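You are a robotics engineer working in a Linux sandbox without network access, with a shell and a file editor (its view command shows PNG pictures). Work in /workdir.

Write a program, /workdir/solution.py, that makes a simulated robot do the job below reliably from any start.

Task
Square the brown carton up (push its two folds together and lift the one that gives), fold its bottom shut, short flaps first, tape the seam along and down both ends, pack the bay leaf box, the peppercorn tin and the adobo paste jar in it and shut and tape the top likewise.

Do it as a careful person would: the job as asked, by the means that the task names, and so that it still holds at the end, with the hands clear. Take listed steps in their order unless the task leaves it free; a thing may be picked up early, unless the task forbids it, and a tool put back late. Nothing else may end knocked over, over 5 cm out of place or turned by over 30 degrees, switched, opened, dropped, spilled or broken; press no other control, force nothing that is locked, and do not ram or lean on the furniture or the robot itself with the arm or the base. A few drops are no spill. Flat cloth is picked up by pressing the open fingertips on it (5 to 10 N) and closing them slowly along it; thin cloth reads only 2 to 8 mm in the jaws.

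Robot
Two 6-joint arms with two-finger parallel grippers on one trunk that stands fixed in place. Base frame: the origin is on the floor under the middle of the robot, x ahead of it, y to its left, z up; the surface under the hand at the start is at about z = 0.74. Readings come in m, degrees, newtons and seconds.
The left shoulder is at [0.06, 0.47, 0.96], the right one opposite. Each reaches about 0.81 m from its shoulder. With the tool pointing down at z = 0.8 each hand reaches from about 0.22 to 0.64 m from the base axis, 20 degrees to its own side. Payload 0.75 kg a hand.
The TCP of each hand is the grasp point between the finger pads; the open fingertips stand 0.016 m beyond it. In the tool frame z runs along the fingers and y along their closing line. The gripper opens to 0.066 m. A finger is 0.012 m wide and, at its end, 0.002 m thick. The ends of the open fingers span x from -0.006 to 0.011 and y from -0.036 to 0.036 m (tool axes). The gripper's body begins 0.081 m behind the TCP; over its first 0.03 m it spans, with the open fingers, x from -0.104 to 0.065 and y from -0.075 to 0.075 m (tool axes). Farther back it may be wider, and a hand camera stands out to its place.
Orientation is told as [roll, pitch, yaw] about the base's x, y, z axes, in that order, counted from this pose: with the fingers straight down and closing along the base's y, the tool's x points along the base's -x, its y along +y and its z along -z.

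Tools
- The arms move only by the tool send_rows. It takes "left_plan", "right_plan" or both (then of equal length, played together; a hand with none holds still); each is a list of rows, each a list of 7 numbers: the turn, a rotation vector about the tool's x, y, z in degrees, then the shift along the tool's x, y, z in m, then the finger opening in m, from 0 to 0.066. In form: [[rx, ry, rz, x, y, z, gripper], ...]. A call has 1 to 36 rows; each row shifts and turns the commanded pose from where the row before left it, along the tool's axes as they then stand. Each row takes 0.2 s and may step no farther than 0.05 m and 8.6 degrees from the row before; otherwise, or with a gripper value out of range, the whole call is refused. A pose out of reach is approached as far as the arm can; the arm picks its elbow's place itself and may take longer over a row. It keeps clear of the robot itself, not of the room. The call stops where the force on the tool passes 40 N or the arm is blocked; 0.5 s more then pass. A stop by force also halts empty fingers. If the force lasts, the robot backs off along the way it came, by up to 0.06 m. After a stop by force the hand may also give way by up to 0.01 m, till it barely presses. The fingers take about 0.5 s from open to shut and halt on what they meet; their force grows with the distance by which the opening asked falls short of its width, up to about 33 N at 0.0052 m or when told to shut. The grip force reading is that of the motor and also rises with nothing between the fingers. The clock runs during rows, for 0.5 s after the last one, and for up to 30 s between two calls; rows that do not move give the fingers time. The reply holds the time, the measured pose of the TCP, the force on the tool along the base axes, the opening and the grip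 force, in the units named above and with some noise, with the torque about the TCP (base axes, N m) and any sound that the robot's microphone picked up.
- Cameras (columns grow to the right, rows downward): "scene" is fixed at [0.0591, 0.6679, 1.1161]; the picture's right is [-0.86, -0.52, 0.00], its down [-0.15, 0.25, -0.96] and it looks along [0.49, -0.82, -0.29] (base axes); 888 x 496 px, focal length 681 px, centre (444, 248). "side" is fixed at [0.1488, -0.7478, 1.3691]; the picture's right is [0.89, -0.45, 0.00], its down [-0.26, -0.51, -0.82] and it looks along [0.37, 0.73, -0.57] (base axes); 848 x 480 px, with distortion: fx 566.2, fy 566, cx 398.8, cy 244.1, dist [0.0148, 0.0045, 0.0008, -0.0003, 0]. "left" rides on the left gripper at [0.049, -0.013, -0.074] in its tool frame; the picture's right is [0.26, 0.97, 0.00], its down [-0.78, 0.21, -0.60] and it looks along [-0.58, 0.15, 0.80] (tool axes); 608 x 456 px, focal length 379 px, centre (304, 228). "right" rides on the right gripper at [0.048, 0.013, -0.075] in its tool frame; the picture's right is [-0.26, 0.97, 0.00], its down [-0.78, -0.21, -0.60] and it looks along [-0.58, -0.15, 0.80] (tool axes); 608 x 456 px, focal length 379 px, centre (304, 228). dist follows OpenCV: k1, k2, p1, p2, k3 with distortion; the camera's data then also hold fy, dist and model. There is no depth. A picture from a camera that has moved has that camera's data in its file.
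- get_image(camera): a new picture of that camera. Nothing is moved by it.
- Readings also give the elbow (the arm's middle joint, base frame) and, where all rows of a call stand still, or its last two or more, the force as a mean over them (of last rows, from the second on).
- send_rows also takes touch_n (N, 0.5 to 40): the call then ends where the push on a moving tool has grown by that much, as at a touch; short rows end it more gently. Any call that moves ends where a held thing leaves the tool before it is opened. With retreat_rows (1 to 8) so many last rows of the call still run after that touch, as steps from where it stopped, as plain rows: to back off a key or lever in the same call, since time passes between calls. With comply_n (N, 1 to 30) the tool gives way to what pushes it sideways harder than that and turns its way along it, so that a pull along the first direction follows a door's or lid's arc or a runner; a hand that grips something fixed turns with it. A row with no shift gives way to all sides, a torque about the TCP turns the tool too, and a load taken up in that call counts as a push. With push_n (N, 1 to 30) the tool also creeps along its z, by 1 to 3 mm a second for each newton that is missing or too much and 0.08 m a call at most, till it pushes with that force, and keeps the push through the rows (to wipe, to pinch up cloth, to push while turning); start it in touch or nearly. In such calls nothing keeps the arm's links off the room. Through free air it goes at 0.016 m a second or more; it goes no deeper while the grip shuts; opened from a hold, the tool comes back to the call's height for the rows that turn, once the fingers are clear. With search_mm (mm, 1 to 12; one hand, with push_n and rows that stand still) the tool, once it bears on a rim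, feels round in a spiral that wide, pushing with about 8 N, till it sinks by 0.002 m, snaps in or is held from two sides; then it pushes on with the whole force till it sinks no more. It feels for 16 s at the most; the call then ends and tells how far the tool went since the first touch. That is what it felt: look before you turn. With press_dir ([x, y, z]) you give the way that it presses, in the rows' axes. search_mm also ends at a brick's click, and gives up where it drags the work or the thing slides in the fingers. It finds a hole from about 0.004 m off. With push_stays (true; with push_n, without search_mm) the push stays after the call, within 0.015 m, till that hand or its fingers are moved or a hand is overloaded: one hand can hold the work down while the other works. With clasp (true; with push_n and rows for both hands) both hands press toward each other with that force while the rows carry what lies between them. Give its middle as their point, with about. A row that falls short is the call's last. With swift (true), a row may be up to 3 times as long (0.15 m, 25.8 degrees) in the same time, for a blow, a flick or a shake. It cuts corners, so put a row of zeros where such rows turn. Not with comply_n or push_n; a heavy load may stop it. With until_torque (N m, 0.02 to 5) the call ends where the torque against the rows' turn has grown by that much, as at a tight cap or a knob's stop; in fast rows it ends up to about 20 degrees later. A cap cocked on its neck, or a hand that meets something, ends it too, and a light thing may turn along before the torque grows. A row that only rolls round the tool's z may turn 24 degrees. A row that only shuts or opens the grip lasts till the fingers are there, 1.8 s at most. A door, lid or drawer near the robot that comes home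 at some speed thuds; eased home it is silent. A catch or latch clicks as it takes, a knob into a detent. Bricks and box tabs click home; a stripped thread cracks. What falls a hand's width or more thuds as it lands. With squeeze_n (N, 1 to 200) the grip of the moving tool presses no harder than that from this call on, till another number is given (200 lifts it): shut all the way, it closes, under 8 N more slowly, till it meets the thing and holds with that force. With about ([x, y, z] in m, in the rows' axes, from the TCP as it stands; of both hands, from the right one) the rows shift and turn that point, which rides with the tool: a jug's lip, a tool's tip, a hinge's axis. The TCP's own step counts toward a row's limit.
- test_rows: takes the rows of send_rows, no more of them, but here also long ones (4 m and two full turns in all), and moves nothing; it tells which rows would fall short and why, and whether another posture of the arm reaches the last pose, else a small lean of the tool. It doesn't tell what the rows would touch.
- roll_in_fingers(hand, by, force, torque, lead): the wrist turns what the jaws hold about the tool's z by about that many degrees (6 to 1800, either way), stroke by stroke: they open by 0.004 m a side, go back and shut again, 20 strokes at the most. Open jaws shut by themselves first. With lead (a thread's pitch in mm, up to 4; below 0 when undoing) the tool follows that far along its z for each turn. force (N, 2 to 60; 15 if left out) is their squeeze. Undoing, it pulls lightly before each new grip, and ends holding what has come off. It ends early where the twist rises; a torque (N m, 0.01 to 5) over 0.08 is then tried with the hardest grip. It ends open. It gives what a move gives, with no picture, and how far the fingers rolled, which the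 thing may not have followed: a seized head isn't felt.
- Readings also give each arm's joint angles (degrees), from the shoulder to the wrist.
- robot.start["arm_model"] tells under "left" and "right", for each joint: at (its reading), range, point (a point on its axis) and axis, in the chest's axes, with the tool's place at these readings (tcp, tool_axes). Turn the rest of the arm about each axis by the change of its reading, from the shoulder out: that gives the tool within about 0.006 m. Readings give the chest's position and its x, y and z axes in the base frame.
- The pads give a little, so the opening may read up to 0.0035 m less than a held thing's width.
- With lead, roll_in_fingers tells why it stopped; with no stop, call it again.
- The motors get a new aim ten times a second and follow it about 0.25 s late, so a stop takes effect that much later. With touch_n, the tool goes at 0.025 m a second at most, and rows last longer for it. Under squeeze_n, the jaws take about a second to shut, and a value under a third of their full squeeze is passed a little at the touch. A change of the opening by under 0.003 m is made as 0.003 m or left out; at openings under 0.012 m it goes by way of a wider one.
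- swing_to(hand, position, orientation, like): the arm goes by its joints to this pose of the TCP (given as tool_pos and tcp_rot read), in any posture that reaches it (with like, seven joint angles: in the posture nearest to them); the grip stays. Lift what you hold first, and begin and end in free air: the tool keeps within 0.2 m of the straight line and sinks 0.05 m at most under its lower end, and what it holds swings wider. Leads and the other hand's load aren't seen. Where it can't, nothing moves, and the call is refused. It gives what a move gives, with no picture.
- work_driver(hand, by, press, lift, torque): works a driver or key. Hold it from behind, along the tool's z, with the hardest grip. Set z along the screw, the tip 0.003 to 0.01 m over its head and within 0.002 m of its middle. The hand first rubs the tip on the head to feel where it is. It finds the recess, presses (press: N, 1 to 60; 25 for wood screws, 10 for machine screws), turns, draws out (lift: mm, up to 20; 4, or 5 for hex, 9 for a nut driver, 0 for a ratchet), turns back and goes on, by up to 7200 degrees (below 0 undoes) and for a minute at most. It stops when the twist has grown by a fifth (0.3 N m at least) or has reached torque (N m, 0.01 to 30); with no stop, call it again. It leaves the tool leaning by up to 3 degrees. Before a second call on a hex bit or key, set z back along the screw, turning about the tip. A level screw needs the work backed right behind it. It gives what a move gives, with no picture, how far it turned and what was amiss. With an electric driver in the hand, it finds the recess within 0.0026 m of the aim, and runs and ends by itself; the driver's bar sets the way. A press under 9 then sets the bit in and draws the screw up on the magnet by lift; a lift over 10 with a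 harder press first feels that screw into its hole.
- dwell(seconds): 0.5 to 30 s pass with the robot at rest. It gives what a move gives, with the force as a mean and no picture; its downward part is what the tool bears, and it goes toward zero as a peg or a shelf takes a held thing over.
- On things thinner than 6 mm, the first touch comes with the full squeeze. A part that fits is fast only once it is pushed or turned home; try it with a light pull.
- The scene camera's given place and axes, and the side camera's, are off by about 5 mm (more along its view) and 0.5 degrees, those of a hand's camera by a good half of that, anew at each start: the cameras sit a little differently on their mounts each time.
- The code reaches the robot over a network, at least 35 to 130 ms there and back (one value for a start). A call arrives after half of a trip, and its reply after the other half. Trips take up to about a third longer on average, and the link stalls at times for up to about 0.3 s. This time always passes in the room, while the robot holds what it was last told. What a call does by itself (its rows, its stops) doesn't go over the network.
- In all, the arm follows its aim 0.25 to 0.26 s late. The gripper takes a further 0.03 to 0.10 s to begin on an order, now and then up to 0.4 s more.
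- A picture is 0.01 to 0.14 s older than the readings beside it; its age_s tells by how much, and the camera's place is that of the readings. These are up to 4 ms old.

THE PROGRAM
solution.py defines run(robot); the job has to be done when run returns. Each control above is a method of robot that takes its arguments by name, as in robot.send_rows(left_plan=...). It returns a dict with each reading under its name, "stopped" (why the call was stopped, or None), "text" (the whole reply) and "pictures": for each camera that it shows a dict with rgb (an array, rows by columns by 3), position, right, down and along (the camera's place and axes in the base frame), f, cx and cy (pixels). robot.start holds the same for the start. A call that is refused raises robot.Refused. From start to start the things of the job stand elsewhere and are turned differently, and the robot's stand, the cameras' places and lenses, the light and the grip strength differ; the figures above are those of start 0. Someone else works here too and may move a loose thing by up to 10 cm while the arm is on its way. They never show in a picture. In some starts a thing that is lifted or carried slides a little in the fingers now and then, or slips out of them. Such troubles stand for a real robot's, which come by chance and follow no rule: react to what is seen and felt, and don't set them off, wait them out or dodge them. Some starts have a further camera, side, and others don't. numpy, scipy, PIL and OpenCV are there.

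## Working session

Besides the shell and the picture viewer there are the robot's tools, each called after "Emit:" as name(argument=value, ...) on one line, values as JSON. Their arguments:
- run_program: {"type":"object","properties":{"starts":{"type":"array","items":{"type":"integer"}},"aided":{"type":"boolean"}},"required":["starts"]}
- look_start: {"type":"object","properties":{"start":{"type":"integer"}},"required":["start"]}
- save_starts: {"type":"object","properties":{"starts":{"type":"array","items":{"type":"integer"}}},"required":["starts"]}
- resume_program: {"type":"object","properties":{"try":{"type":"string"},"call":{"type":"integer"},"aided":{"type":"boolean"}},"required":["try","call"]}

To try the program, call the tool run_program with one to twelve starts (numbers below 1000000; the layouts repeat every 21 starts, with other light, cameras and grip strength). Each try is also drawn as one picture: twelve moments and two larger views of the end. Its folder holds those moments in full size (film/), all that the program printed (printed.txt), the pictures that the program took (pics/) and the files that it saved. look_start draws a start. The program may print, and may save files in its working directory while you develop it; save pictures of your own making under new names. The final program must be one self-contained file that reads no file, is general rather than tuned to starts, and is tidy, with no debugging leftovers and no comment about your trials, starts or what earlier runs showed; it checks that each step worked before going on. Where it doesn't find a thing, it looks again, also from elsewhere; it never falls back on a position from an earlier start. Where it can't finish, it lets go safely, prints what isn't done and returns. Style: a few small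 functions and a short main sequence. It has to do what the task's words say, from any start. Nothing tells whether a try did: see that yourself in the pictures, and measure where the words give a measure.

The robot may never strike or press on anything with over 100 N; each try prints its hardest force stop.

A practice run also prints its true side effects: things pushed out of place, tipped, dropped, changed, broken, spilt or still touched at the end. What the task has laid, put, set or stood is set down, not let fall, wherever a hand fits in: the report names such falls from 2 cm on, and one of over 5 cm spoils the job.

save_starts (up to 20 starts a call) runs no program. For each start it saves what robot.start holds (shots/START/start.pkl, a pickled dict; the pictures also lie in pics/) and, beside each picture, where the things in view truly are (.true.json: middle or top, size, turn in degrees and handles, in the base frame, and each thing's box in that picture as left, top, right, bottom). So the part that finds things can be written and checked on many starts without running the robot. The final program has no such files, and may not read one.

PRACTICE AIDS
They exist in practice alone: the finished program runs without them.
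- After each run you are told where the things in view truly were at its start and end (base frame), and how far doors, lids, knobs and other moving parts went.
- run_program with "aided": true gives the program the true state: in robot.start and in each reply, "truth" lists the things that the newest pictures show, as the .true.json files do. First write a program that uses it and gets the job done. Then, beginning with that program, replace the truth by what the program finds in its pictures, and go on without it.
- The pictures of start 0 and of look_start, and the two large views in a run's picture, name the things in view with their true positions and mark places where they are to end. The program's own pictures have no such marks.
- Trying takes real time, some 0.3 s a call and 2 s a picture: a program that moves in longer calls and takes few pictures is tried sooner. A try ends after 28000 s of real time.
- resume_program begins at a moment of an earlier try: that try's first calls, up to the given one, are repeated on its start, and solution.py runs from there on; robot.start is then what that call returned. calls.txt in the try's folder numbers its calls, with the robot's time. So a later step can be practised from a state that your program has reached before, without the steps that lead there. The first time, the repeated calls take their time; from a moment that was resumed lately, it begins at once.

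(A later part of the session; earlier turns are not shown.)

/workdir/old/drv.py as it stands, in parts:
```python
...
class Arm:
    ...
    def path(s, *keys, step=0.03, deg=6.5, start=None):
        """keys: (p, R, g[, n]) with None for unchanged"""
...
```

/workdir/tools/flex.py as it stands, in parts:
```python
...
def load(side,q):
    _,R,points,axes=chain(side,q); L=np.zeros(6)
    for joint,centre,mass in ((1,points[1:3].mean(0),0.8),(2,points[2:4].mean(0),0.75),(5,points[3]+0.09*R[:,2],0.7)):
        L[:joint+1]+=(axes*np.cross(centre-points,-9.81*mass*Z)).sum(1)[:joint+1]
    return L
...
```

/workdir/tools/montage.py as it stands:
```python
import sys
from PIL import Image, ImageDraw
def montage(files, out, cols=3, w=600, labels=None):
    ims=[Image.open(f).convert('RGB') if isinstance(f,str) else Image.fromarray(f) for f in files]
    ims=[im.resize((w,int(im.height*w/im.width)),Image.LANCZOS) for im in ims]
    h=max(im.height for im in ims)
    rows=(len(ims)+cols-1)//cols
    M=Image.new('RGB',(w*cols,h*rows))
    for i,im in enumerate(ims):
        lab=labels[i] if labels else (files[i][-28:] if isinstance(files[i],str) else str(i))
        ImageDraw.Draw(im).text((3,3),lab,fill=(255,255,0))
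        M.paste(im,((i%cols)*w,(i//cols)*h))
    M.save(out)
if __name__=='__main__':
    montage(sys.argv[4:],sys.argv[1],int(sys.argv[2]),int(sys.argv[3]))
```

```bash
cd /workdir; cat lq; for s in 383 386; do echo == $s; awk '/CHECKPOINT t_tape1/{f=1} f' runs/072_start$s/log.txt | cut -c1-210 | head -40; done
```

```text
#!/bin/sh
# lq RUN pattern width maxlines : key lines of each start's log
cd /workdir; for d in runs/$1_start*; do echo "== ${d##*start}"; grep -E "$2" $d/log.txt | sed -e 's/ o0//g; s/ b [-0-9/]* t [-0-9/]* \([0-9]\)/ \1/' | cut -c1-${3:-130} | head -${4:-12}; done
== 383
CHECKPOINT t_tape1 765
    site [ 0.432 -0.165] -98 cost 0.2 {} present 4.1
[770] clasp 227 t=1394 l:e3/-0/1 F-5/14/4 o0 r:e3/0/0 F-4/-10/-4 o54 w 89.5 b 90/90/90/90 t 90/90/90/90 351/-174/792 79/90
[771] clasp 227 t=1396 l:e2/0/-2 F19/-4/-13 o0 r:e3/1/-2 F5/-10/-12 o54 w 89.5 b 90/90/90/90 t 90/90/90/90 351/-174/798 80/90
[772] clasp 227 t=1398 l:e-0/1/-6 F10/2/-9 o0 r:e-0/2/-3 F6/-10/-11 o54 w 89.5 b 90/90/90/90 t 90/90/90/90 347/-174/813 80/91
[773] clasp 226 t=1402 l:e1/-0/-4 F15/-1/-12 o0 r:e1/1/-2 F-9/-11/3 o54 w 89.5 b 90/90/90/90 t 90/90/90/90 356/-156/815 82/91
[774] down t=1403 l:e2/0/1 F-9/18/7 o0 r:e1/1/1 F-9/-12/9 o54 w 89.5 b 90/90/90/90 t 90/90/90/90 357/-155/792 81/90
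[777] free t=1408 l:e-0/2/1 F12/-7/-5 o0 r:e1/1/-0 F-0/0/-6 o54 w 89.5 b 90/90/90/90 t 90/90/90/90 359/-154/792 81/90
      saw carton [ 0.434 -0.164] -98.2 err [-1  1] 0.5   w 89.5 | upr/-98/0.0/90/90/90/90 0.85 61.9k | upr/-100/0.0/90/90/90/90 0.84 61.9k
    site [ 0.432 -0.165] -98 cost 0.2 {} present 0.2
[786] clasp t=1426 l:e2/2/-1 F-2/10/3 o0 r:e5/-2/3 F-6/-7/-0 o0 w 89.5 b 90/90/90/90 t 90/90/90/90 360/-154/792 81/90
[787] turned t=1429 l:e1/4/-1 F-8/16/6 o0 r:e4/-4/1 F3/-7/-7 o0 w 89.5 b 90/90/90/90 t 90/90/90/90 381/-128/792 55/90
      saw carton [ 0.446 -0.169] -124.5 err [1 1] 0.9   w 89.5 | upr/-130/0.0/90/90/90/90 0.85 62.4k | upr/-98/0.0/90/90/90/90 0.85 62.4k
[798] clasp t=1451 l:e-2/-2/-1 F-11/13/4 o0 r:e3/-1/2 F17/-2/-5 o0 w 89.5 b 90/90/90/90 t 90/90/90/90 382/-128/792 55/90
[799] turned t=1458 l:e4/3/-1 F-7/18/7 o0 r:e5/-4/2 F4/-8/-8 o0 w 89.5 b 90/90/90/90 t 90/90/90/90 489/-107/792 -32/90
      saw carton [ 0.451 -0.172] -212.7 err [1 1] -0.3   w 89.5 | upr/-220/0.0/90/90/90/90 0.72 58.3k | upr/-125/0.0/90/90/90/90 0.34 32.4k
TROUBLE the right hand cannot reach [ 0.578 -0.261  0.966] @ ['turn_round', 'steer', 'travel', 'swing', 'solve']
      saw carton [ 0.451 -0.172] -212.7 err [1 1] -0.3   w 89.5 | upr/-278/0.0/90/90/90/90 0.70 59.2k | upr/-213/0.0/90/90/90/90 0.72 59.2k
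TROUBLE the right hand cannot reach [ 0.578 -0.261  0.966] @ ['turn_round', 'steer', 'travel', 'swing', 'solve']
      saw carton [ 0.45  -0.172] -212.6 err [1 1] -0.2   w 89.5 | upr/-278/0.0/90/90/90/90 0.71 59.0k | upr/-213/0.0/90/90/90/90 0.71 59.0k
TROUBLE the right hand cannot reach [ 0.578 -0.26   0.966] @ ['turn_round', 'steer', 'travel', 'swing', 'solve']
      saw carton [ 0.45  -0.172] -212.7 err [1 1] -0.2   w 89.5 | upr/-278/0.0/90/90/90/90 0.71 58.7k | upr/-213/0.0/90/90/90/90 0.71 58.7k
TROUBLE the right hand cannot reach [ 0.577 -0.261  0.966] @ ['turn_round', 'steer', 'travel', 'swing', 'solve']
FAILED
  File "solution.py", line 1092, in steer
  File "solution.py", line 367, in travel
  File "solution.py", line 319, in swing
  File "solution.py", line 266, in solve
    raise Trouble(f'the {self.side} hand cannot reach {np.round(p, 3)}')
<run_path>.Trouble: the right hand cannot reach [ 0.577 -0.261  0.966]
== 386
CHECKPOINT t_tape1 903
    site [ 0.432 -0.165] -98 cost 0.2 {} present 10.1
[909] clasp 226 t=1585 l:e-1/-0/-1 F-1/12/2 o0 r:e1/1/-1 F-5/-10/4 o54 w 89.4 b 90/90/90/90 t 90/90/90/90 357/-172/792 79/90
[910] clasp 226 t=1587 l:e-3/-0/-5 F17/-5/-13 o0 r:e1/0/-1 F4/-8/-11 o54 w 89.4 b 90/90/90/90 t 90/90/90/90 356/-173/798 80/90
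[911] clasp 226 t=1588 l:e-4/-1/-5 F16/-4/-11 o0 r:e-1/1/-3 F4/-8/-11 o54 w 89.4 b 90/90/90/90 t 90/90/90/90 354/-172/814 79/90
[912] clasp 226 t=1593 l:e-3/-2/-5 F15/-3/-12 o0 r:e-1/-1/-3 F-7/-9/4 o54 w 89.4 b 90/90/90/90 t 90/90/90/90 356/-157/815 82/90
[913] down t=1594 l:e-2/-1/-1 F-9/17/6 o0 r:e0/-0/-0 F-9/-10/9 o54 w 89.4 b 90/90/90/90 t 90/90/90/90 357/-156/792 82/90
[916] free t=1598 l:e-2/-0/0 F11/-8/-5 o0 r:e-1/0/-2 F-0/1/-6 o54 w 89.4 b 90/90/90/90 t 90/90/90/90 358/-155/792 82/90
      saw carton [ 0.432 -0.166] -98.2 err [-2  0] 0.3   w 89.4 | upr/-98/0.0/90/90/90/90 0.85 61.8k | upr/-100/0.0/90/90/90/90 0.85 61.8k
    site [ 0.432 -0.165] -98 cost 0.2 {} present 0.2
[926] clasp t=1618 l:e3/1/-0 F-4/13/3 o0 r:e0/-2/-2 F-7/-8/2 o0 w 89.4 b 90/90/90/90 t 90/90/90/90 359/-155/792 81/90
[927] turned t=1621 l:e2/2/0 F-8/16/6 o0 r:e3/-4/-1 F4/-8/-7 o0 w 89.4 b 90/90/90/90 t 90/90/90/90 379/-129/792 55/90
      saw carton [ 0.443 -0.171] -124.4 err [0 0] 0.6   w 89.4 | upr/-130/0.0/90/90/90/90 0.81 63.2k | upr/-98/0.0/90/90/90/90 0.81 63.2k
[940] clasp t=1644 l:e-3/-3/4 F-10/9/3 o0 r:e2/-2/-0 F20/-2/-5 o0 w 89.4 b 90/90/90/90 t 90/90/90/90 380/-129/792 55/90
[941] turned t=1650 l:e1/2/4 F-8/18/9 o0 r:e4/-7/2 F4/-8/-7 o0 w 89.4 b 90/90/90/90 t 90/90/90/90 487/-110/792 -29/90
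      saw carton [ 0.45  -0.176] -210.7 err [0 0] -0.6   w 89.4 | upr/-220/0.0/90/90/90/90 0.79 59.0k | upr/-124/0.0/90/90/90/90 0.79 59.0k
TROUBLE the right hand cannot reach [ 0.58  -0.261  0.966] @ ['turn_round', 'steer', 'travel', 'swing', 'solve']
      saw carton [ 0.45  -0.176] -210.8 err [0 0] -0.7   w 89.4 | upr/-278/0.0/90/90/90/90 0.82 59.1k | upr/-211/0.0/90/90/90/90 0.82 59.1k
TROUBLE the right hand cannot reach [ 0.58  -0.261  0.966] @ ['turn_round', 'steer', 'travel', 'swing', 'solve']
      saw carton [ 0.45  -0.176] -210.8 err [0 0] -0.7   w 89.4 | upr/-278/0.0/90/90/90/90 0.82 59.4k | upr/-211/0.0/90/90/90/90 0.82 59.4k
TROUBLE the right hand cannot reach [ 0.58  -0.261  0.966] @ ['turn_round', 'steer', 'travel', 'swing', 'solve']
      saw carton [ 0.45  -0.176] -210.9 err [0 0] -0.7   w 89.4 | upr/-278/0.0/90/90/90/90 0.77 59.2k | upr/-211/0.0/90/90/90/90 0.77 59.2k
TROUBLE the right hand cannot reach [ 0.58  -0.261  0.966] @ ['turn_round', 'steer', 'travel', 'swing', 'solve']
FAILED
  File "solution.py", line 1092, in steer
  File "solution.py", line 367, in travel
  File "solution.py", line 319, in swing
  File "solution.py", line 266, in solve
    raise Trouble(f'the {self.side} hand cannot reach {np.round(p, 3)}')
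<run_path>.Trouble: the right hand cannot reach [ 0.58  -0.261  0.966]
```

```bash
cd /workdir; for s in 378 381 387 392 393 394 395; do echo == $s; awk '/CHECKPOINT t_tape1/{f=1} /CHECKPOINT t_spin/{f=0} f' runs/072_start$s/log.txt | grep -E "site|saw carton|TROUBLE|REPOST|reach" | cut -c1-120 | head -12; done
```

```text
== 378
    site [ 0.432 -0.165] -98 cost 0.2 {} present 26.7
      saw carton [ 0.431 -0.166] -98.3 err [-3  1] -0.1   w 89.5 | upr/-98/0.0/90/90/90/90 0.78 61.1k | upr/-100/0.0/90/
    site [ 0.432 -0.165] -98 cost 0.2 {} present 0.2
      saw carton [ 0.44  -0.175] -123.6 err [-3  0] 0.1   w 89.5 | upr/-130/0.0/90/90/90/90 0.85 62.9k | upr/-98/0.0/90/
      saw carton [ 0.447 -0.178] -209.9 err [-3  0] -1.1   w 89.5 | upr/-220/0.0/90/90/90/90 0.67 58.6k | upr/-124/0.0/9
TROUBLE the carton did not turn round @ ['turn_round']
      saw carton [ 0.447 -0.179] -209.7 err [-3 -1] -0.9   w 89.5 | upr/-210/0.0/90/90/90/90 0.74 58.6k
      saw carton [ 0.441 -0.172] -211.3 err [-2  0] -0.9   w 89.5 | upr/-220/0.0/90/90/90/90 0.68 57.3k | upr/-210/0.0/9
      saw carton [ 0.441 -0.169] -272.5 err [-3  0] -0.2   w 89.5 | upr/-278/0.0/90/90/90/90 0.82 61.2k | upr/-211/0.0/9
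== 381
    site [ 0.432 -0.165] -98 cost 0.2 {} present 3.1
      saw carton [ 0.446 -0.176] -127.1 err [7 0] 0.6   w 89.5 | upr/-130/0.0/90/90/90/90 0.69 63.6k | upr/-99/0.0/90/90
      saw carton [ 0.451 -0.178] -214.2 err [7 0] -0.3   w 89.5 | upr/-220/0.0/90/90/90/90 0.81 59.1k | upr/-127/0.0/90/
      saw carton [ 0.445 -0.171] -274.0 err [5 0] 0.6   w 89.5 | upr/-278/0.0/90/90/90/90 0.82 61.7k | upr/-214/0.0/90/9
== 387
    site [ 0.406 -0.202] -81 cost 9.5 {4: 0.6, 6: 6.3, 8: 2.3} present 17.1
      saw carton [ 0.407 -0.206] -80.8 err [ 1 -3] 0.5   w 89.7 | upr/-81/0.0/90/90/90/90 0.82 57.6k | upr/-98/0.0/90/90
    site [ 0.406 -0.202] -81 cost 9.5 {4: 0.6, 6: 6.3, 8: 2.3} present 11.3
      saw carton [ 0.417 -0.209] -127.0 err [ 3 -2] 0.8   w 89.7 | upr/-130/0.0/90/90/90/90 0.80 59.5k | upr/-81/0.0/90/
      saw carton [ 0.421 -0.211] -214.8 err [ 3 -2] 0.3   w 89.7 | upr/-220/0.0/90/90/90/90 0.81 60.9k | upr/-127/0.0/90
      saw carton [ 0.418 -0.207] -274.3 err [ 2 -3] 0.8   w 89.7 | upr/-278/0.0/90/90/90/90 0.82 58.5k | upr/-215/0.0/90
== 392
    site [ 0.429 -0.172] -98 cost 0.2 {} present 4.7
      saw carton [ 0.44  -0.185] -127.0 err [-2 -6] -0.9   w 89.7 | upr/-130/0.0/90/90/90/90 0.75 59.7k | upr/-98/0.0/90
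      saw carton [ 0.445 -0.188] -213.7 err [-3 -6] -1.7   w 89.7 | upr/-220/0.0/90/90/90/90 0.78 59.5k | upr/-127/0.0/9
      saw carton [ 0.436 -0.186] -274.8 err [-4 -7] -0.5   w 89.7 | upr/-278/0.0/90/90/90/90 0.77 58.5k | upr/-214/0.0/9
== 393
    site [ 0.425 -0.18 ] -89 cost 2.2 {6: 0.7, 8: 1.0} present 10.6
      saw carton [ 0.424 -0.18 ] -88.9 err [-5 -2] 0.6   w 89.6 | upr/-89/0.0/90/90/90/90 0.70 58.2k | upr/-99/0.0/90/90
    site [ 0.425 -0.18 ] -89 cost 2.2 {6: 0.7, 8: 1.0} present 2.2
    call 988 left hand out of reach, approached as far as the arm can: row 15 (row 15: the arm can't take that pose from
    REPOSTURE left [ -0.  -0. -13. -45.  36.  18.]
      saw carton [ 0.435 -0.188] -124.7 err [-4 -2] 1.0   w 89.6 | upr/-130/0.0/90/90/90/90 0.80 58.3k | upr/-89/0.0/90/
      saw carton [ 0.438 -0.188] -216.4 err [-3 -2] -0.9   w 89.6 | upr/-220/0.0/90/90/90/90 0.67 60.2k | upr/-125/0.0/9
      saw carton [ 0.434 -0.183] -275.5 err [-5 -2] 0.4   w 89.6 | upr/-278/0.0/90/90/90/90 0.71 57.4k | upr/-216/0.0/90
== 394
    site [ 0.38 -0.18] -97 cost 25.8 {2: 6.3, 6: 13.0, 8: 6.2} present 33.2
      saw carton [ 0.387 -0.186] -94.9 err [4 2] 0.7   w 89.6 | upr/-97/0.0/90/90/90/90 0.78 62.1k | upr/-97/0.0/90/90/9
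    site [ 0.38 -0.18] -97 cost 25.8 {2: 6.3, 6: 13.0, 8: 6.2} present 30.7
      saw carton [ 0.394 -0.188] -127.2 err [6 1] 0.9   w 89.6 | upr/-130/0.0/90/90/90/90 0.77 65.0k | upr/-95/0.0/90/90
      saw carton [ 0.401 -0.191] -216.6 err [6 2] 0.2   w 89.6 | upr/-220/0.0/90/90/90/90 0.63 60.0k | upr/-127/0.0/90/9
      saw carton [ 0.397 -0.187] -276.8 err [4 2] 0.9   w 89.6 | upr/-278/0.0/90/90/90/90 0.80 64.2k | upr/-217/0.0/90/9
== 395
    site [ 0.418 -0.18 ] -97 cost 7.0 {6: 3.8, 8: 3.2} present 9.5
      saw carton [ 0.433 -0.183] -127.7 err [-6 -2] 0.0   w 89.7 | upr/-130/0.0/90/90/90/90 0.83 62.1k | upr/-99/0.0/90/
      saw carton [ 0.437 -0.187] -215.8 err [-6 -2] -0.8   w 89.7 | upr/-220/0.0/90/90/90/90 0.70 62.0k | upr/-128/0.0/9
      saw carton [ 0.43  -0.183] -275.2 err [-9 -2] 0.2   w 89.7 | upr/-278/0.0/90/90/90/90 0.66 61.5k | upr/-216/0.0/90
```

```bash
cd /workdir; ls runs/072_start397 | head -30; tail -32 runs/072_start397/log.txt | cut -c1-230; cat tools/trace.py
```

```text
calls.txt
ck_b_spin.pkl
ck_b_tape1.pkl
ck_b_tape2.pkl
ck_back.pkl
ck_pack1.pkl
ck_pack2.pkl
ck_pack3.pkl
ck_plan.pkl
ck_square.pkl
ck_stand.pkl
ck_survey.pkl
ck_upend.pkl
film
film.png
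log.pkl
log.txt
pics
printed.txt
solution.py
[1023] follow 40 k1.00 lag-17 t=1868 l:e12/3/-0 F-3/2/0 o0 r:e-5/3/-7 F14/8/0 o30 w 89.7 b 90/90/90/90 t 87/87/52/54 374/-152/792 75/90
[1024] follow 50 k0.75 lag-5 t=1869 l:e11/3/1 F-2/3/4 o0 r:e1/1/1 F14/9/2 o30 w 89.7 b 90/90/90/90 t 87/87/52/54 373/-153/792 75/90
    MOVED bay leaf box [0.489, -0.134, 0.765] [0.479, -0.13, 0.765] -15.0 -12.0 0 calls 1024 1025
    MOVED peppercorn tin [0.483, -0.224, 0.768] [0.478, -0.22, 0.768] -155.0 -152.0 0 calls 1024 1025
[1025] follow 60 k0.59 lag1 t=1870 l:e2/-1/-0 F-3/8/3 o0 r:e1/-1/1 F-5/-7/4 o30 w 89.7 b 90/90/90/90 t 88/88/58/59 364/-155/792 78/90
[1026] follow 70 k0.63 lag4 t=1871 l:e-1/-3/1 F-3/1/2 o0 r:e4/-2/3 F-4/-5/5 o29 w 89.7 b 90/90/90/90 t 88/88/64/65 362/-156/792 78/90
[1027] follow 80 k0.83 lag3 t=1872 l:e-2/-4/0 F-3/5/3 o0 r:e6/-3/2 F-5/-5/6 o29 w 89.7 b 90/90/90/90 t 89/89/72/74 361/-157/792 78/90
[1033] left ready t=1883 l:e0/1/-0 F10/-11/-4 o66 r:e-4/-2/-4 F-8/-6/11 o0 w 89.7 b 90/90/90/90 t 90/90/53/90 361/-156/792 79/90
[1035] held t=1889 l:e5/1/0 F-4/4/24 o66 r:e-3/-2/-4 F-7/-5/10 o0 w 89.7 b 90/90/90/90 t 90/90/90/90 361/-156/792 79/90
[1036] out t=1892 l:e5/1/1 F-6/7/23 o66 r:e-1/-1/2 F2/2/-6 o0 w 89.7 b 90/90/90/90 t 90/90/90/90 361/-156/792 79/90
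      slot 0
      saw carton [ 0.436 -0.176] -101.3 err [-1 -5] -0.2   w 89.6 | upr/-100/0.0/90/90/90/90 0.75 29.6k | upr/-100/0.0/87/87/50/43 0.67 28.8k | upr/-100/0.0/87/87/44/0 0.54 24.9k
      found tape gun 0.25
      saw tape gun [ 0.452 -0.607] -41.1 err [41  9] -41.1 old share 0.12 views 2
      found tape gun 0.29
      saw tape gun [ 0.405 -0.621] -12.2 err [-6 -5] -12.2 old share 0.12 views 2
      found tape gun 0.35
      saw tape gun [ 0.406 -0.626] -21.9 err [ -5 -10] -21.9 old share 0.22 views 2
      found tape gun 0.31
      saw tape gun [ 0.363 -0.631] -175.5 err [-48 -15] 4.5 old share 0.33 views 2
      found tape gun 0.35
      saw tape gun [ 0.406 -0.612] -4.4 err [-5  4] -4.4 old share 0.26 views 2
      found tape gun 0.30
      saw tape gun [ 0.478 -0.614] 141.3 err [67  2] -38.7 old share 0.12 views 2
TROUBLE the tape gun was not found @ ['tape_end', 'fetch_gun', 'look_for']
FAILED
  File "solution.py", line 1918, in insist
  File "solution.py", line 1812, in tape_end
  File "solution.py", line 1696, in fetch_gun
  File "solution.py", line 806, in look_for
    raise Trouble(f'the {kind.name} was not found')
<run_path>.Trouble: the tape gun was not found
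# trace.py RUNDIR first last thing : per call, the hand's and the thing's state
exec(open('/workdir/tools/lib.py').read())
d, a, b, name = sys.argv[1], int(sys.argv[2]), int(sys.argv[3]), sys.argv[4]; side = sys.argv[5] if len(sys.argv) > 5 else 'right'
f = lambda v: '/'.join('%.0f' % x for x in v); last = None
for e in pickle.load(open(glob.glob(f'/workdir/runs/{d}')[0] + '/log.pkl', 'rb')):
    if a <= e['call'] <= b and side + '_tool_pos' in e['rep']:
        A = Arm.__new__(Arm); A.__dict__.update(e['arms'][side]); A.read(e['rep']); p, R = A.at; t = [t for t in e['rep'].get('truth', []) if name in t['name']]
        s = (f(p * 1000), 'o%.0f g%.0f' % (A.opening * 1000, e['rep'][side + '_gripper_force']), *([f(V(*t[0]['centre']) * 1000), f([t[0]['yaw'], t[0]['tilt']]), 'ih', f(R.T @ (V(*t[0]['centre']) - p) * 1000)] if t else []), e['rep'].get('heard', ''), (e['rep']['stopped'] or '')[11:40])
        if s != last: print(e['call'], e['name'][:4], *s)
        last = s
```

```bash
cd /workdir; grep -n -A8 "shut t=" runs/072_start397/log.txt | tail -22 | cut -c1-250; cat runs/072_start397/printed.txt | tail -5; ls runs/072_start397/film; ls runs/072_start397/pics | tail -32 | tr '\n' ' '
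```

```text
233-[522] up t=947 l:e1/-3/2 F-2/4/23 o66 r:e-2/9/-1 F1/-3/-11 o23 w 89.6 b 90/90/90/90 t 1/-0/1/1 501/-195/867 84/90 | 406/-349/1042 -90/91 in hand -40/18/39 
234-    call 526 heard: rip
--
249:[564] shut t=1017 l:e2/-3/2 F2/-1/24 o66 r:e0/0/-0 F-2/1/3 o22 w 89.6 b 90/90/90/90 t 1/-0/1/1 501/-196/866 84/90 | 507/-644/769 5/0 in hand -53/22/-0 
250-[565] pivoted t=1019 l:e2/-3/3 F2/-2/23 o66 r:e-2/1/1 F-12/5/-4 o22 w 89.6 b 90/90/90/90 t 1/-0/1/1 501/-196/866 84/90 | 552/-639/865 5/42 in hand -48/22/36 
251-[568] lifted t=1023 l:e2/-3/3 F1/-0/24 o66 r:e-2/1/3 F2/-0/-9 o22 w 89.6 b 90/90/90/90 t 1/-0/1/1 501/-196/866 84/90 | 552/-639/927 4/41 in hand -47/22/36 
252-[570] nose down t=1029 l:e2/-3/3 F2/-1/23 o66 r:e-2/1/3 F8/2/2 o22 w 89.6 b 90/90/90/90 t 1/-0/1/1 501/-196/866 84/90 | 400/-431/1096 -72/91 in hand -39/12/38 
253-    call 575 heard: rip
254-[575] wall 0.122 [ 0.114 -0.003 -0.033] t=1034 l:e2/-3/3 F1/-0/22 o66 r:e-3/5/0 F-6/-11/-7 o22 w 89.6 b 90/90/90/90 t 1/-0/1/1 501/-196/866 84/90 | 406/-352/1019 -86/91 in hand -40/16/37 
255-    call 576 heard: rip
256-[576] up t=1036 l:e2/-3/3 F0/0/25 o66 r:e-3/9/-2 F2/-3/-11 o23 w 89.6 b 90/90/90/90 t 1/-0/1/1 501/-195/867 84/90 | 405/-349/1043 -92/90 in hand -39/17/38 
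257-    call 581 heard: rip
--
405:[931] shut t=1709 l:e5/-3/0 F0/1/25 o66 r:e-2/-2/-2 F4/-2/6 o22 w 89.7 b 90/90/90/90 t 90/90/90/90 353/-181/792 83/90 | 507/-645/769 5/0 in hand -56/22/-2 
406-[932] pivoted t=1712 l:e5/-3/1 F1/1/24 o66 r:e-2/-2/1 F-13/5/-5 o22 w 89.7 b 90/90/90/90 t 90/90/90/90 353/-181/792 83/90 | 555/-642/866 4/41 in hand -51/22/36 
407-    call 935 stopped in row 3 (right hand): the held thing left the tool; the commanded pose is now the measured one
408-TROUBLE stopped in row 3 (right hand): the held thing left the tool; the commanded pose is now the measured one @ ['tape_end', 'fetch_gun', 'take_gun', 'go', 'move']
409-      found tape gun 0.26
410-      saw tape gun [ 0.45  -0.612] -37.7 err [39  4] -37.7  share 0.11 views 2
411-      found tape gun 0.29
412-      saw tape gun [ 0.406 -0.623] -3.3 err [-5 -7] -3.3  share 0.12 views 2
413-      found tape gun 0.34
00_0s.png
01_62s.png
02_113s.png
03_173s.png
04_282s.png
05_439s.png
06_683s.png
07_888s.png
08_1099s.png
09_1293s.png
10_1591s.png
11_1919s.png
862_left.json 862_left.png 871_right.json 871_right.png 873_right.json 873_right.png 876_right.json 876_right.png 888_right.json 888_right.png 899_right.json 899_right.png 901_left.json 901_left.png 902_right.json 902_right.png 921_left.json 921_left.png 922_right.json 922_right.png 953_left.json 953_left.png 954_right.json 954_right.png 981_right.json 981_right.png 983_right.json 983_right.png 985_right.json 985_right.png 988_right.json 988_right.png 
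```

```bash
cd /workdir; python3 tools/trace.py 072_start397 928 945 gun; python3 - <<'E'
import pickle
L=pickle.load(open('/workdir/runs/072_start397/log.pkl','rb'))
for e in L:
    if 935<=e['call']<=945:
        for t in e['rep'].get('truth',[]):
            if 'gun' in t['name']: print(e['call'],t); 
E
ls runs/072_start397/pics | grep png | sort -n | tail -22 | tr '\n' ' '
```

```text
928 send 454/-668/809 o52 g0 507/-645/769 5/0 ih -54/19/40  
929 send 455/-667/770 o52 g0 507/-645/769 5/0 ih -53/18/1  
930 send 454/-670/768 o52 g0 507/-645/769 5/0 ih -55/21/-1  
931 send 453/-671/767 o22 g13 507/-645/769 5/0 ih -56/22/-2  
932 send 506/-667/902 o22 g13 555/-642/866 4/41 ih -51/22/36  
933 send 508/-667/919 o22 g13 557/-642/882 3/40 ih -51/22/36  
934 send 508/-667/920 o22 g33 557/-642/883 3/40 ih -51/22/36  
935 send 509/-664/971 o0 g26 411/-616/786 0/90 ih 97/58/183  row 3 (right hand): the held 
936 send 510/-665/1038 o0 g26 411/-616/786 0/90 ih 96/58/251  
937 swin 511/-665/1038 o0 g26 411/-616/786 0/90 ih 96/58/251  
938 swin 511/-665/1045 o0 g26 411/-616/786 0/90 ih 97/59/258  
939 send 463/-692/1052 o66 g0 411/-616/786 0/90 ih -136/76/235  
941 send 503/-596/1050 o66 g0 411/-616/786 0/90 ih -123/74/240  
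943 send 442/-682/1154 o66 g0  
945 send 482/-495/1153 o66 g0  
935 {'name': 'red tape gun', 'centre': [0.411, -0.616, 0.786], 'size': [0.307, 0.125, 0.058], 'yaw': 0.0, 'tilt': 90, 'foot_top_z': [0.666, 0.907], 'handles': [[0.319, -0.616, 0.763]]}
936 {'name': 'red tape gun', 'centre': [0.411, -0.616, 0.786], 'size': [0.307, 0.125, 0.058], 'yaw': 0.0, 'tilt': 90, 'foot_top_z': [0.666, 0.907], 'handles': [[0.319, -0.616, 0.763]]}
937 {'name': 'red tape gun', 'centre': [0.411, -0.616, 0.786], 'size': [0.307, 0.125, 0.058], 'yaw': 0.0, 'tilt': 90, 'foot_top_z': [0.666, 0.907], 'handles': [[0.319, -0.616, 0.763]]}
938 {'name': 'red tape gun', 'centre': [0.411, -0.616, 0.786], 'size': [0.307, 0.125, 0.058], 'yaw': 0.0, 'tilt': 90, 'foot_top_z': [0.666, 0.907], 'handles': [[0.319, -0.616, 0.763]]}
939 {'name': 'red tape gun', 'centre': [0.411, -0.616, 0.786], 'size': [0.307, 0.125, 0.058], 'yaw': 0.0, 'tilt': 90, 'foot_top_z': [0.666, 0.907], 'handles': [[0.319, -0.616, 0.763]]}
940 {'name': 'red tape gun', 'centre': [0.411, -0.616, 0.786], 'size': [0.307, 0.125, 0.058], 'yaw': 0.0, 'tilt': 90, 'foot_top_z': [0.666, 0.907], 'handles': [[0.319, -0.616, 0.763]]}
941 {'name': 'red tape gun', 'centre': [0.411, -0.616, 0.786], 'size': [0.307, 0.125, 0.058], 'yaw': 0.0, 'tilt': 90, 'foot_top_z': [0.666, 0.907], 'handles': [[0.319, -0.616, 0.763]]}
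942 {'name': 'red tape gun', 'centre': [0.411, -0.616, 0.786], 'size': [0.307, 0.125, 0.058], 'yaw': 0.0, 'tilt': 90, 'foot_top_z': [0.666, 0.907], 'handles': [[0.319, -0.616, 0.763]]}
1020_left.png 1021_right.png 1038_left.png 1039_right.png 1062_right.png 1064_right.png 1066_right.png 1068_right.png 1070_right.png 1072_right.png 1074_right.png 1076_right.png 1081_left.png 1082_right.png 1103_right.png 1105_right.png 1107_right.png 1109_right.png 1111_right.png 1113_right.png 1115_right.png 1117_right.png 
```

```bash
cd /workdir; P=runs/072_start397/pics; python3 tools/montage.py /tmp/m.png 3 520 $P/981_right.png $P/983_right.png $P/985_right.png $P/1103_right.png $P/1105_right.png $P/1107_right.png
```

```text
(no output)
```

View /tmp/m.png

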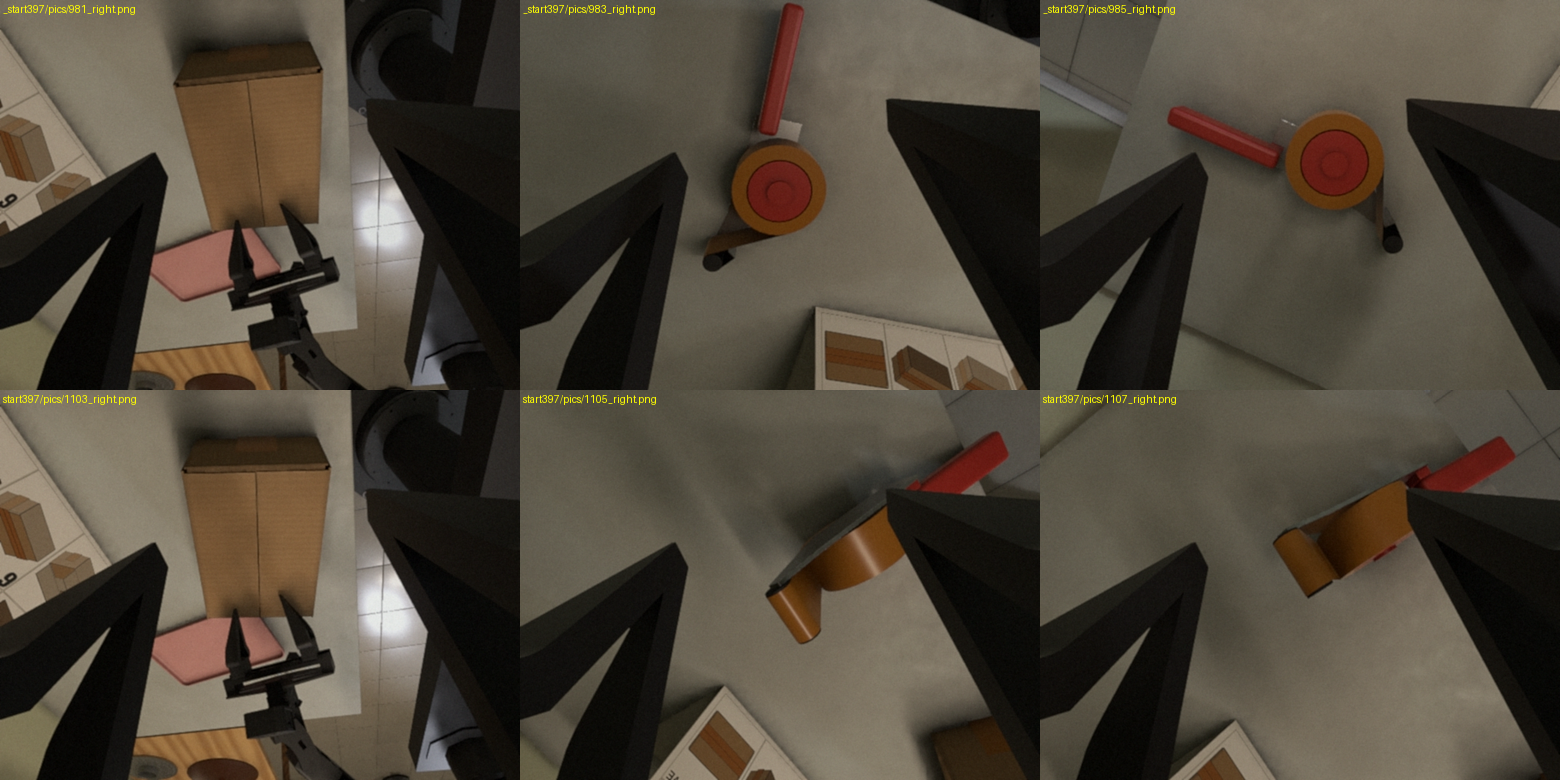

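```bash
cd /workdir; python3 tools/trace.py 072_start385 636 682 bay; awk '/CHECKPOINT stand/{f=1} f' runs/072_start385/log.txt | cut -c1-200 | sed -e 's/ w 89.* [0-9]*\/90 |/ |/' | head -40
```

```text
636 send 327/-560/1077 o66 g0 301/65/779 -145/0 ih 29/628/291  
637 send 327/-560/1077 o66 g0 303/64/759 -145/1 ih 27/627/311  
638 send 327/-560/1077 o66 g0 303/64/758 -145/0 ih 27/627/312  
640 send 313/-3/1023 o66 g0 303/64/758 -145/0 ih -118/-26/246  
642 send 243/29/1022 o66 g0 303/64/758 -145/0 ih -116/-38/244  
644 send 317/71/972 o66 g0 303/64/758 -145/0 ih 112/3/183  
645 send 316/74/834 o66 g0 303/64/758 -145/0 ih 50/0/60  
647 send 313/74/804 o66 g0 303/64/758 -145/0 ih 34/-2/34  
648 send 310/72/799 o66 g0 303/64/758 -145/0 ih 27/-3/32  
649 send 310/73/801 o66 g0 303/64/758 -145/0 ih 30/-3/33  
650 send 309/77/774 o66 g0 303/64/758 -145/0 ih 19/-7/8  
651 send 308/72/769 o66 g0 303/64/758 -145/0 ih 13/-4/6  
652 send 309/72/771 o66 g0 303/64/758 -145/0 ih 14/-3/7  
653 send 311/74/770 o66 g0 303/64/758 -145/0 ih 16/-4/5  
654 send 311/73/769 o49 g7 302/65/758 -144/0 ih 15/-2/4  
655 send 312/74/881 o33 g0 315/74/758 -144/0 ih 54/-2/110  row 12 (right hand): the held
656 send 298/53/1035 o0 g0 315/74/758 -144/0 ih 98/11/260  
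657 swin 298/53/1036 o0 g0 315/74/758 -144/0 ih 98/11/261  
658 swin 298/52/1045 o0 g0 315/74/758 -144/0 ih 104/10/269  
659 send 456/-206/1028 o66 g0 315/74/758 -144/0 ih -386/-121/85  
661 send 306/-16/1019 o66 g0 315/74/758 -144/0 ih -106/-58/248  
663 send 220/23/1017 o66 g0 315/74/758 -144/0 ih -111/-60/250  
665 send 422/-378/1101 o66 g0 315/74/758 -144/0 ih -436/94/367  
668 send 421/-378/1102 o66 g0 315/74/758 -144/0 ih -435/93/368  
669 send 320/3/1016 o66 g0 315/74/758 -144/0 ih -112/-35/240  
671 send 252/37/1018 o66 g0 315/74/758 -144/0 ih -120/-31/240  
673 send 328/85/971 o66 g0 315/74/758 -144/0 ih 112/-2/182  
674 send 326/81/827 o66 g0 315/74/758 -144/0 ih 42/0/56  
676 send 321/81/797 o66 g0 318/20/758 -143/0 ih 51/-48/18  
677 send 319/86/802 o66 g0 318/20/758 -143/0 ih 54/-54/21  
678 send 321/79/800 o66 g0 318/20/758 -143/0 ih 52/-46/21  
679 send 321/86/802 o66 g0 318/20/758 -143/0 ih 56/-53/20  
680 send 326/93/786 o66 g0 318/20/764 -142/8 ih 54/-54/-5  
681 send 325/92/785 o66 g0 318/19/763 -142/8 ih 54/-54/-5  
682 send 322/89/785 o66 g0 315/17/757 -142/0 ih 56/-54/2  
CHECKPOINT stand 612
    route bay leaf box 4.0 Grasp(side='left', azimuth=-79.15112739322987, tilt=30, along=0, lean=0, veer=0) (array([0.299, 0.065]), Grasp(side='left', azimuth=-145, tilt=30, along=0, lean=0, veer=0))
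      saw bay leaf box [0.577 0.125] -79.0 err [-5  0] -0.0  share 0.91 views 2
      saw bay leaf box [0.576 0.126] -78.7 err [-6  1] 0.3  share 0.69 views 1
[629] gripped t=1052 l:e1/-2/6 F10/-6/-0 o49 r:e-3/0/-3 F4/-0/2 o66 | 582/123/763 -79/1 in hand 6/4/12 
[630] lifted t=1054 l:e0/1/0 F2/-1/-6 o49 r:e-3/0/-3 F3/-1/1 o66 | 581/126/838 -79/0 in hand 5/4/12 
[637] put t=1062 l:e0/-1/3 F-3/5/4 o49 r:e-3/0/-3 F2/-0/1 o66 | 303/64/759 -145/1 in hand 10/2/10 
[638] let go t=1065 l:e-0/-0/2 F1/-0/-7 o66 r:e-3/-0/-3 F2/-1/0 o66 | 303/64/758 -145/0 in hand 50/3/81 
    route bay leaf box 0.1 Grasp(side='right', azimuth=35.0, tilt=27, along=0.02, lean=0, veer=0) None
      saw bay leaf box [0.298 0.062] -145.3 err [-5 -2] -0.3  share 0.75 views 2
      saw bay leaf box [0.293 0.062] -145.3 err [-10  -2] -0.3  share 0.72 views 1
[654] gripped t=1094 l:e1/2/2 F3/-0/1 o66 r:e1/-0/-2 F1/3/4 o49 | 302/65/758 -144/0 in hand 15/-2/4 
    call 655 stopped in row 12 (right hand): the held thing left the tool; the commanded pose is now the measured one
TROUBLE stopped in row 12 (right hand): the held thing left the tool; the commanded pose is now the measured one @ ['<lambda>', 'pack', 'pack_one', 'pick', 'one', 'move']
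    inside [('bay', 0), ('pep', 0), ('ado', 4)]
      saw bay leaf box [0.311 0.071] -144.7 err [-4 -3] -0.7  share 0.77 views 2
      saw carton [ 0.459 -0.213] -97.5 err [-3 -1] 0.0   w 89.4 | upr/-98/0.0/4/4/0/4 0.88 79.4k
    route bay leaf box 0.1 Grasp(side='right', azimuth=35.29394716753785, tilt=27, along=0.02, lean=0, veer=0) None
      saw bay leaf box [0.311 0.072] -144.6 err [-4 -2] -0.6  share 0.71 views 2
      saw bay leaf box [0.305 0.072] -146.6 err [-10  -2] -2.6  share 0.67 views 1
    call 684 stopped in row 1 (right hand): the force on the tool passed its limit at 40 N (the readings are from after the stop); the commanded pose is now the measured one
TROUBLE stopped in row 1 (right hand): the force on the tool passed its limit at 40 N (the readings are from after the stop); the commanded pose is now the measured one @ ['<lambda>', 'pack', 'pack_on
    call 685 heard: thud
    inside [('bay', 0), ('pep', 0), ('ado', 0)]
      found bay leaf box 0.21
      saw bay leaf box [ 0.243 -0.044] -13.5 err [174 160] -4.5 old share 0.25 views 2
      found bay leaf box 0.20
      found bay leaf box 0.17
      found bay leaf box 0.17
      found bay leaf box 0.24
      saw bay leaf box [ 0.2   -0.095] -89.9 err [131 109] -80.9 old share 0.26 views 2
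      found bay leaf box 0.18
TROUBLE the bay leaf box was not found @ ['withdraw', 'look_for']
      saw carton [ 0.459 -0.213] -97.5 err [-3 -1] -0.0 old  w 89.4 | upr/-97/0.0/4/4/0/4 0.88 78.3k
    route bay leaf box 0.5 Grasp(side='right', azimuth=35.3798604418792, tilt=27, along=0.02, lean=0, veer=0) None
      found bay leaf box 0.20
      saw bay leaf box [ 0.242 -0.043] -10.4 err [173 161] -1.4 old share 0.10 views 2
      found bay leaf box 0.20
      found bay leaf box 0.17
      found bay leaf box 0.17
```

```bash
cd /workdir; ls runs | sed 's/_start.*//' | uniq -c | tail -22 | tr '\n' ' '; cat > tools/jumps.py <<'E'
# jumps.py RUN... : things that changed place while no hand held them
import sys, glob, pickle, numpy as np, os
for run in sys.argv[1:]:
  for d in sorted(glob.glob(f'/workdir/runs/{run}_start*')):
    if not os.path.exists(d + '/log.pkl'): continue
    L = pickle.load(open(d + '/log.pkl', 'rb')); last = {}; prev = None
    for e in L:
        r = e['rep']
        if 'left_tool_pos' in r: cur = r
        for t in r.get('truth', []):
            n = t['name']
            if n not in ('bay leaf box', 'peppercorn tin', 'adobo paste jar', 'red tape gun', 'pink tray', 'leaflet', 'brown carton'): continue
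            c = np.array(t['centre'])
            if n in last:
                c0, t0, call0, r0 = last[n]
                dist = lambda rr, cc: min(np.linalg.norm(np.array(rr[h + '_tool_pos']) - cc) for h in ('left', 'right'))
                opened = all(rr[h + '_opening'] > 0.06 or np.linalg.norm(np.array(rr[h + '_tool_pos']) - c0) > 0.3 for rr in (r0, cur) for h in ('left', 'right'))
                if np.linalg.norm(c - c0) > 0.015 and abs(c[2] - c0[2]) < 0.004 and opened and e['call'] - call0 < 400 and (n != 'brown carton' or abs(t['yaw'] - t0['yaw']) < 3 and dist(cur, c) > 0.2):
                    print(d[-12:], n[:8], call0, e['call'], e['name'][:4], 't%.0f' % cur['t'], (c0 * 1000).astype(int), ((c - c0) * 1000).round().astype(int)[:2], 'yaw %.0f' % (t['yaw'] - t0['yaw']), 'dist %.0f -> %.0f' % (1000 * dist(r0, c0), 1000 * dist(cur, c0)))
            last[n] = (c, t, e['call'], cur)
E
python3 tools/jumps.py 072 071 070 069 068 067 066 065 064 063 062 061 060 | head -50
```

```text
      1 051       1 052       1 053       1 054       1 055       1 056       1 057       1 058       1 059       2 060       1 061       1 062       1 063       1 064       1 065      12 066      12 067      12 068      12 069      12 070       2 071      12 072 072_start381 pepperco 535 536 send t948 [503 101 764] [ -2 -30] yaw -1 dist 94 -> 69
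072_start385 bay leaf 675 676 send t1132 [315  74 758] [  3 -54] yaw 1 dist 72 -> 42
072_start386 pepperco 644 645 send t1100 [387 133 764] [-24   4] yaw 1 dist 95 -> 74
072_start397 bay leaf 662 663 send t1204 [334  76 758] [ 18 -83] yaw 0 dist 76 -> 46
070_start352 bay leaf 156 157 send t270 [227  72 758] [ 12 -28] yaw -1 dist 76 -> 54
070_start352 pepperco 254 255 send t425 [422 122 764] [52 24] yaw 27 dist 99 -> 16
070_start353 bay leaf 260 261 send t437 [ 477 -180  769] [ 29 -41] yaw -343 dist 367 -> 30
070_start353 pink tra 262 264 send t440 [407  92 747] [-64  86] yaw -4 dist 264 -> 95
069_start320 brown ca 244 245 send t442 [ 327 -181  866] [ 6 14] yaw -2 dist 150 -> 231
069_start332 red tape 69 224 send t394 [ 417 -761  767] [-75  61] yaw -13 dist 302 -> 264
069_start332 red tape 229 274 send t489 [ 340 -698  767] [-21  26] yaw -4 dist 324 -> 169
069_start332 red tape 279 314 send t558 [ 317 -672  767] [-13  17] yaw -3 dist 291 -> 227
069_start332 red tape 319 352 send t626 [ 303 -653  767] [-12  16] yaw -4 dist 325 -> 165
/067_start42 bay leaf 160 161 send t286 [606 182 762] [12 33] yaw -3 dist 362 -> 352
/067_start42 pepperco 160 161 send t286 [530 206 764] [14 37] yaw -3 dist 352 -> 340
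/067_start42 adobo pa 160 161 send t286 [453 229 764] [15 40] yaw -4 dist 360 -> 348
/067_start42 bay leaf 183 184 send t326 [636 277 762] [ 6 17] yaw -3 dist 434 -> 402
/067_start46 pepperco 215 216 send t388 [516 170 764] [ 6 17] yaw 7 dist 319 -> 307
/067_start52 brown ca 38 101 get_ t184 [423 -38 742] [ -9 -50] yaw -2 dist 381 -> 394
```

```bash
cd /workdir; awk '/CHECKPOINT stand/{f=1} f' runs/072_start390/log.txt | cut -c1-200 | sed -e 's/ w 89.* [0-9]*\/90 |/ |/' | head -24; grep -h -E "gripped|lifted|\] in t|\] floor|\] put" runs/072_start*/log.txt | grep -v "o2[23]" | sed -e 's/ t=.*in hand/ /' | tr '\n' ';' | cut -c1-3500
```

```text
CHECKPOINT stand 541
    route bay leaf box 3.7 Grasp(side='left', azimuth=-57.757660740322585, tilt=20, along=0, lean=0, veer=0) (array([0.33, 0.02]), Grasp(side='left', azimuth=-85, tilt=20, along=0, lean=0, veer=0))
      saw bay leaf box [0.561 0.162] -58.3 err [ 0 -1] -0.3  share 0.90 views 2
      saw bay leaf box [0.562 0.162] -57.9 err [ 1 -1] 0.1  share 0.97 views 1
[552] gripped t=974 l:e-0/-0/-2 F5/-3/5 o49 r:e-1/-1/0 F4/-2/1 o66 | 561/162/762 -58/0 in hand 2/-0/7 
[553] lifted t=976 l:e-1/2/-1 F1/-1/-6 o49 r:e-1/-1/0 F2/-1/0 o66 | 561/164/843 -58/0 in hand 2/0/6 
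[559] put t=983 l:e1/-2/3 F-2/2/3 o49 r:e-1/-1/0 F2/-0/0 o66 | 331/18/765 -84/1 in hand 3/-0/7 
[560] let go t=986 l:e-0/1/0 F0/-1/-7 o66 r:e-1/-1/1 F2/-1/-0 o66 | 331/18/758 -84/0 in hand 29/1/89 
    route bay leaf box 0.2 Grasp(side='right', azimuth=95.0, tilt=27, along=0.02, lean=0, veer=0) None
      saw bay leaf box [0.332 0.017] -84.3 err [ 1 -1] -0.3  share 0.58 views 2
      saw bay leaf box [0.33  0.012] -84.3 err [-1 -6] -0.3  share 0.70 views 1
[576] gripped t=1012 l:e-3/2/1 F3/-1/0 o66 r:e1/1/3 F2/3/-0 o49 | 331/18/759 -84/0 in hand 20/-1/7 
[577] lifted t=1016 l:e-3/2/1 F2/-1/0 o66 r:e1/-0/1 F0/2/-6 o49 | 330/31/921 -86/49 in hand 24/-1/45 
    call 579 heard: thud
    call 579 stopped in row 8 (right hand): the held thing left the tool; the commanded pose is now the measured one
TROUBLE stopped in row 8 (right hand): the held thing left the tool; the commanded pose is now the measured one @ ['<lambda>', 'pack', 'pack_one', 'put_in', 'travel', 'move']
    inside [('bay', 0), ('pep', 0), ('ado', 33)]
      saw bay leaf box [ 0.442 -0.028] -158.3 err [ 1 -3] -0.3  share 0.49 views 2
      saw carton [ 0.484 -0.192] -99.0 err [2 0] -0.3   w 89.5 | upr/-99/0.0/4/4/0/3 0.79 82.0k
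    route bay leaf box 11.9 Grasp(side='left', azimuth=-158.31139709418372, tilt=5, along=-0.025, lean=20, veer=12) (array([0.33, 0.02]), Grasp(side='left', azimuth=-85, tilt=5, along=-0.025, lean=0, 
    route peppercorn tin 3.1 Grasp(side='left', azimuth=-9.129634387354415, tilt=5, along=0, lean=0, veer=0) (array([0.33, 0.05]), Grasp(side='left', azimuth=-5, tilt=5, along=0, lean=0, veer=0))
      saw peppercorn tin [0.492 0.124] -180.0 err [ 1 -2]   share 1.00 views 2
      saw peppercorn tin [0.491 0.124] -180.0 err [ 0 -2]   share 0.79 views 1
[608] gripped t=1071 l:e-1/-0/0 F-10/9/2 o51 r:e-2/-1/-2 F3/-1/1 o66 | 490/124/765 -62/0 in hand 1/0/11 
[632] gripped  -3/3/9 ;[633] lifted  -4/2/10 ;[638] put  -3/-3/9 ;[654] gripped  20/-4/4 ;[655] lifted  19/-3/4 ;[662] in  16/-1/5 ;[663] floor  16/-1/4 ;[686] gripped  -1/0/12 ;[687] lifted  -0/-0/12 ;[691] put  -0/-1/13 ;[706] gripped  5/-4/15 ;[707] lifted  5/-3/15 ;[712] in  1/-1/16 ;[713] floor  1/-1/16 ;[731] gripped  1/-0/9 ;[732] lifted  1/-0/10 ;[736] put  0/-1/11 ;[752] gripped  4/-4/15 ;[753] lifted  2/-3/16 ;[761] in  6/2/14 ;[762] floor  6/2/14 ;[564] gripped  7/-4/10 ;[565] lifted  7/-4/10 ;[572] put  9/-0/10 ;[588] gripped  7/5/14 ;[589] lifted  7/4/14 ;[596] in  9/0/13 ;[597] floor  10/1/13 ;[619] gripped  1/-3/9 ;[620] lifted  1/-4/10 ;[627] put  3/0/10 ;[644] gripped  7/4/17 ;[645] lifted  7/3/16 ;[651] in  2/-0/20 ;[652] floor  2/-0/20 ;[674] gripped  4/-3/10 ;[683] put  10/-6/21 ;[703] gripped  5/-3/9 ;[704] lifted  5/-3/11 ;[720] put  4/-3/8 ;[752] gripped  -15/-6/24 ;[753] lifted  -16/-5/25 ;[760] put  -15/-4/26 ;[778] gripped  19/6/4 ;[779] lifted  19/4/3 ;[783] in  22/1/2 ;[784] floor  22/1/2 ;[466] gripped  1/-1/9 ;[467] lifted  2/-2/9 ;[471] put  2/-1/9 ;[488] gripped  17/-2/1 ;[489] lifted  17/-0/1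 ;[495] in  14/-2/2 ;[496] floor  14/-2/1 ;[517] gripped  1/-1/14 ;[518] lifted  0/-1/14 ;[523] put  3/-0/13 ;[535] gripped  4/1/11 ;[536] lifted  4/1/12 ;[542] in  1/-2/13 ;[543] floor  1/-2/13 ;[562] gripped  1/-1/9 ;[563] lifted  1/-1/10 ;[568] put  4/-1/9 ;[598] gripped  12/0/7 ;[599] lifted  12/2/7 ;[608] in  10/3/8 ;[609] floor  10/3/8 ;[629] gripped  6/4/12 ;[630] lifted  5/4/12 ;[637] put  10/2/10 ;[654] gripped  15/-2/4 ;[671] gripped  11/-1/6 ;[672] lifted  10/-0/6 ;[679] in  9/-1/7 ;[680] floor  9/-1/8 ;[702] gripped  7/-0/9 ;[703] lifted  7/-1/10 ;[710] in  7/1/16 ;[711] floor  7/1/16 ;[730] gripped  -2/-1/8 ;[731] lifted  -3/-1/8 ;[736] put  -1/-1/8 ;[749] gripped  23/1/-4 ;[750] lifted  23/0/-4 ;[757] in  21/-1/-3 ;[758] floor  23/-1/-3 ;[529] gripped  1/-0/6 ;[530] lifted  1/1/5 ;[534] put  -0/-0/5 ;[547] gripped  20/1/6 ;[548] lifted  20/3/6 ;[553] in  23/1/4 ;[554] floor  24/1/3 ;[573] gripped  4/-0/11 ;[574] lifted  4/1/11 ;[579] put  4/1/9 ;[595] gripped  3/2/17 ;[596] lifted  4/2/17 ;[602] in  6/1/15 ;[603] floor  6/1/14 ;[623] gripped  10/-1/6 ;[624] lifted  9/0/6 ;[629] put  8/2/4 ;[641] gripped  1/2/14 ;[642] lifted  2/2/15 ;[649] in  0/-1/15 ;[650] floor  -1/-2/15 ;[552] gripped  2/-0/7 ;[553] lifted  2/0/6 ;[559] put  3/-0/7 ;[576] gripped  20/-1/7 ;[577] lifted  24/-1/45 ;[608] gripped  1/0/11 ;[609] lifted  1/1/12 ;[616] put  1/1/12 ;[631] gripped  5/-1/12 ;[632] lifted  4/-1/13 ;[637] in  5/0/16 ;[638] floor  6/-0/15 ;[662] gripped  6/-1/8 ;[663] lifted  7/-1/8 ;[670] in  7/0/9 ;[671] floor  7/0/9 ;[694] gripped  -36/-6/8 ;[703] put  -36/-6/8 ;[418] gripped  17/-2/2 ;[419] lifted  19/-2/1 ;[424] in  19/6/5 ;[425] floor  20/7/3 ;[449] gripped  -1/3/11 ;[450] lifted  -1/1/11 ;[456] in  -2/7/14 ;[457] floor  -1/6/12 ;[477] gripped  5/4/11 ;[478]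 lifted  6/4/12 ;[485] put  -0/3/13 ;[497] gripped  -3/2/10 ;[498] lifted  -1/-1/9 ;[505] in  6/-5/7 ;[506] floor  6/-6/7 ;[584] gripped  -17/-1/22 ;[585] lifted  -17/-1/22 ;[592] put  -17/-3/21 ;[608] gripped  18/-2/3 ;[609] lifted  18/1/4 ;[616] in  18/0/1 ;[617] floor  18/1/1 ;[636] gripped  2/2/10 ;[637] lifted  1/2/9 ;[642] put  1/0/10 ;[660] gripped  6/-3/17 ;[661] lifted  5/-0/16 ;[666] in  5/1/13 ;[667] floor  4/0/13 ;[691] gripped  3/1/11 ;[692] lifted  3/1/12 ;[696] put  3/0/11 ;[713] gripped  6/-3/16 ;[714] lifted  5/1/18 ;[723] in  8/-1/12 
```

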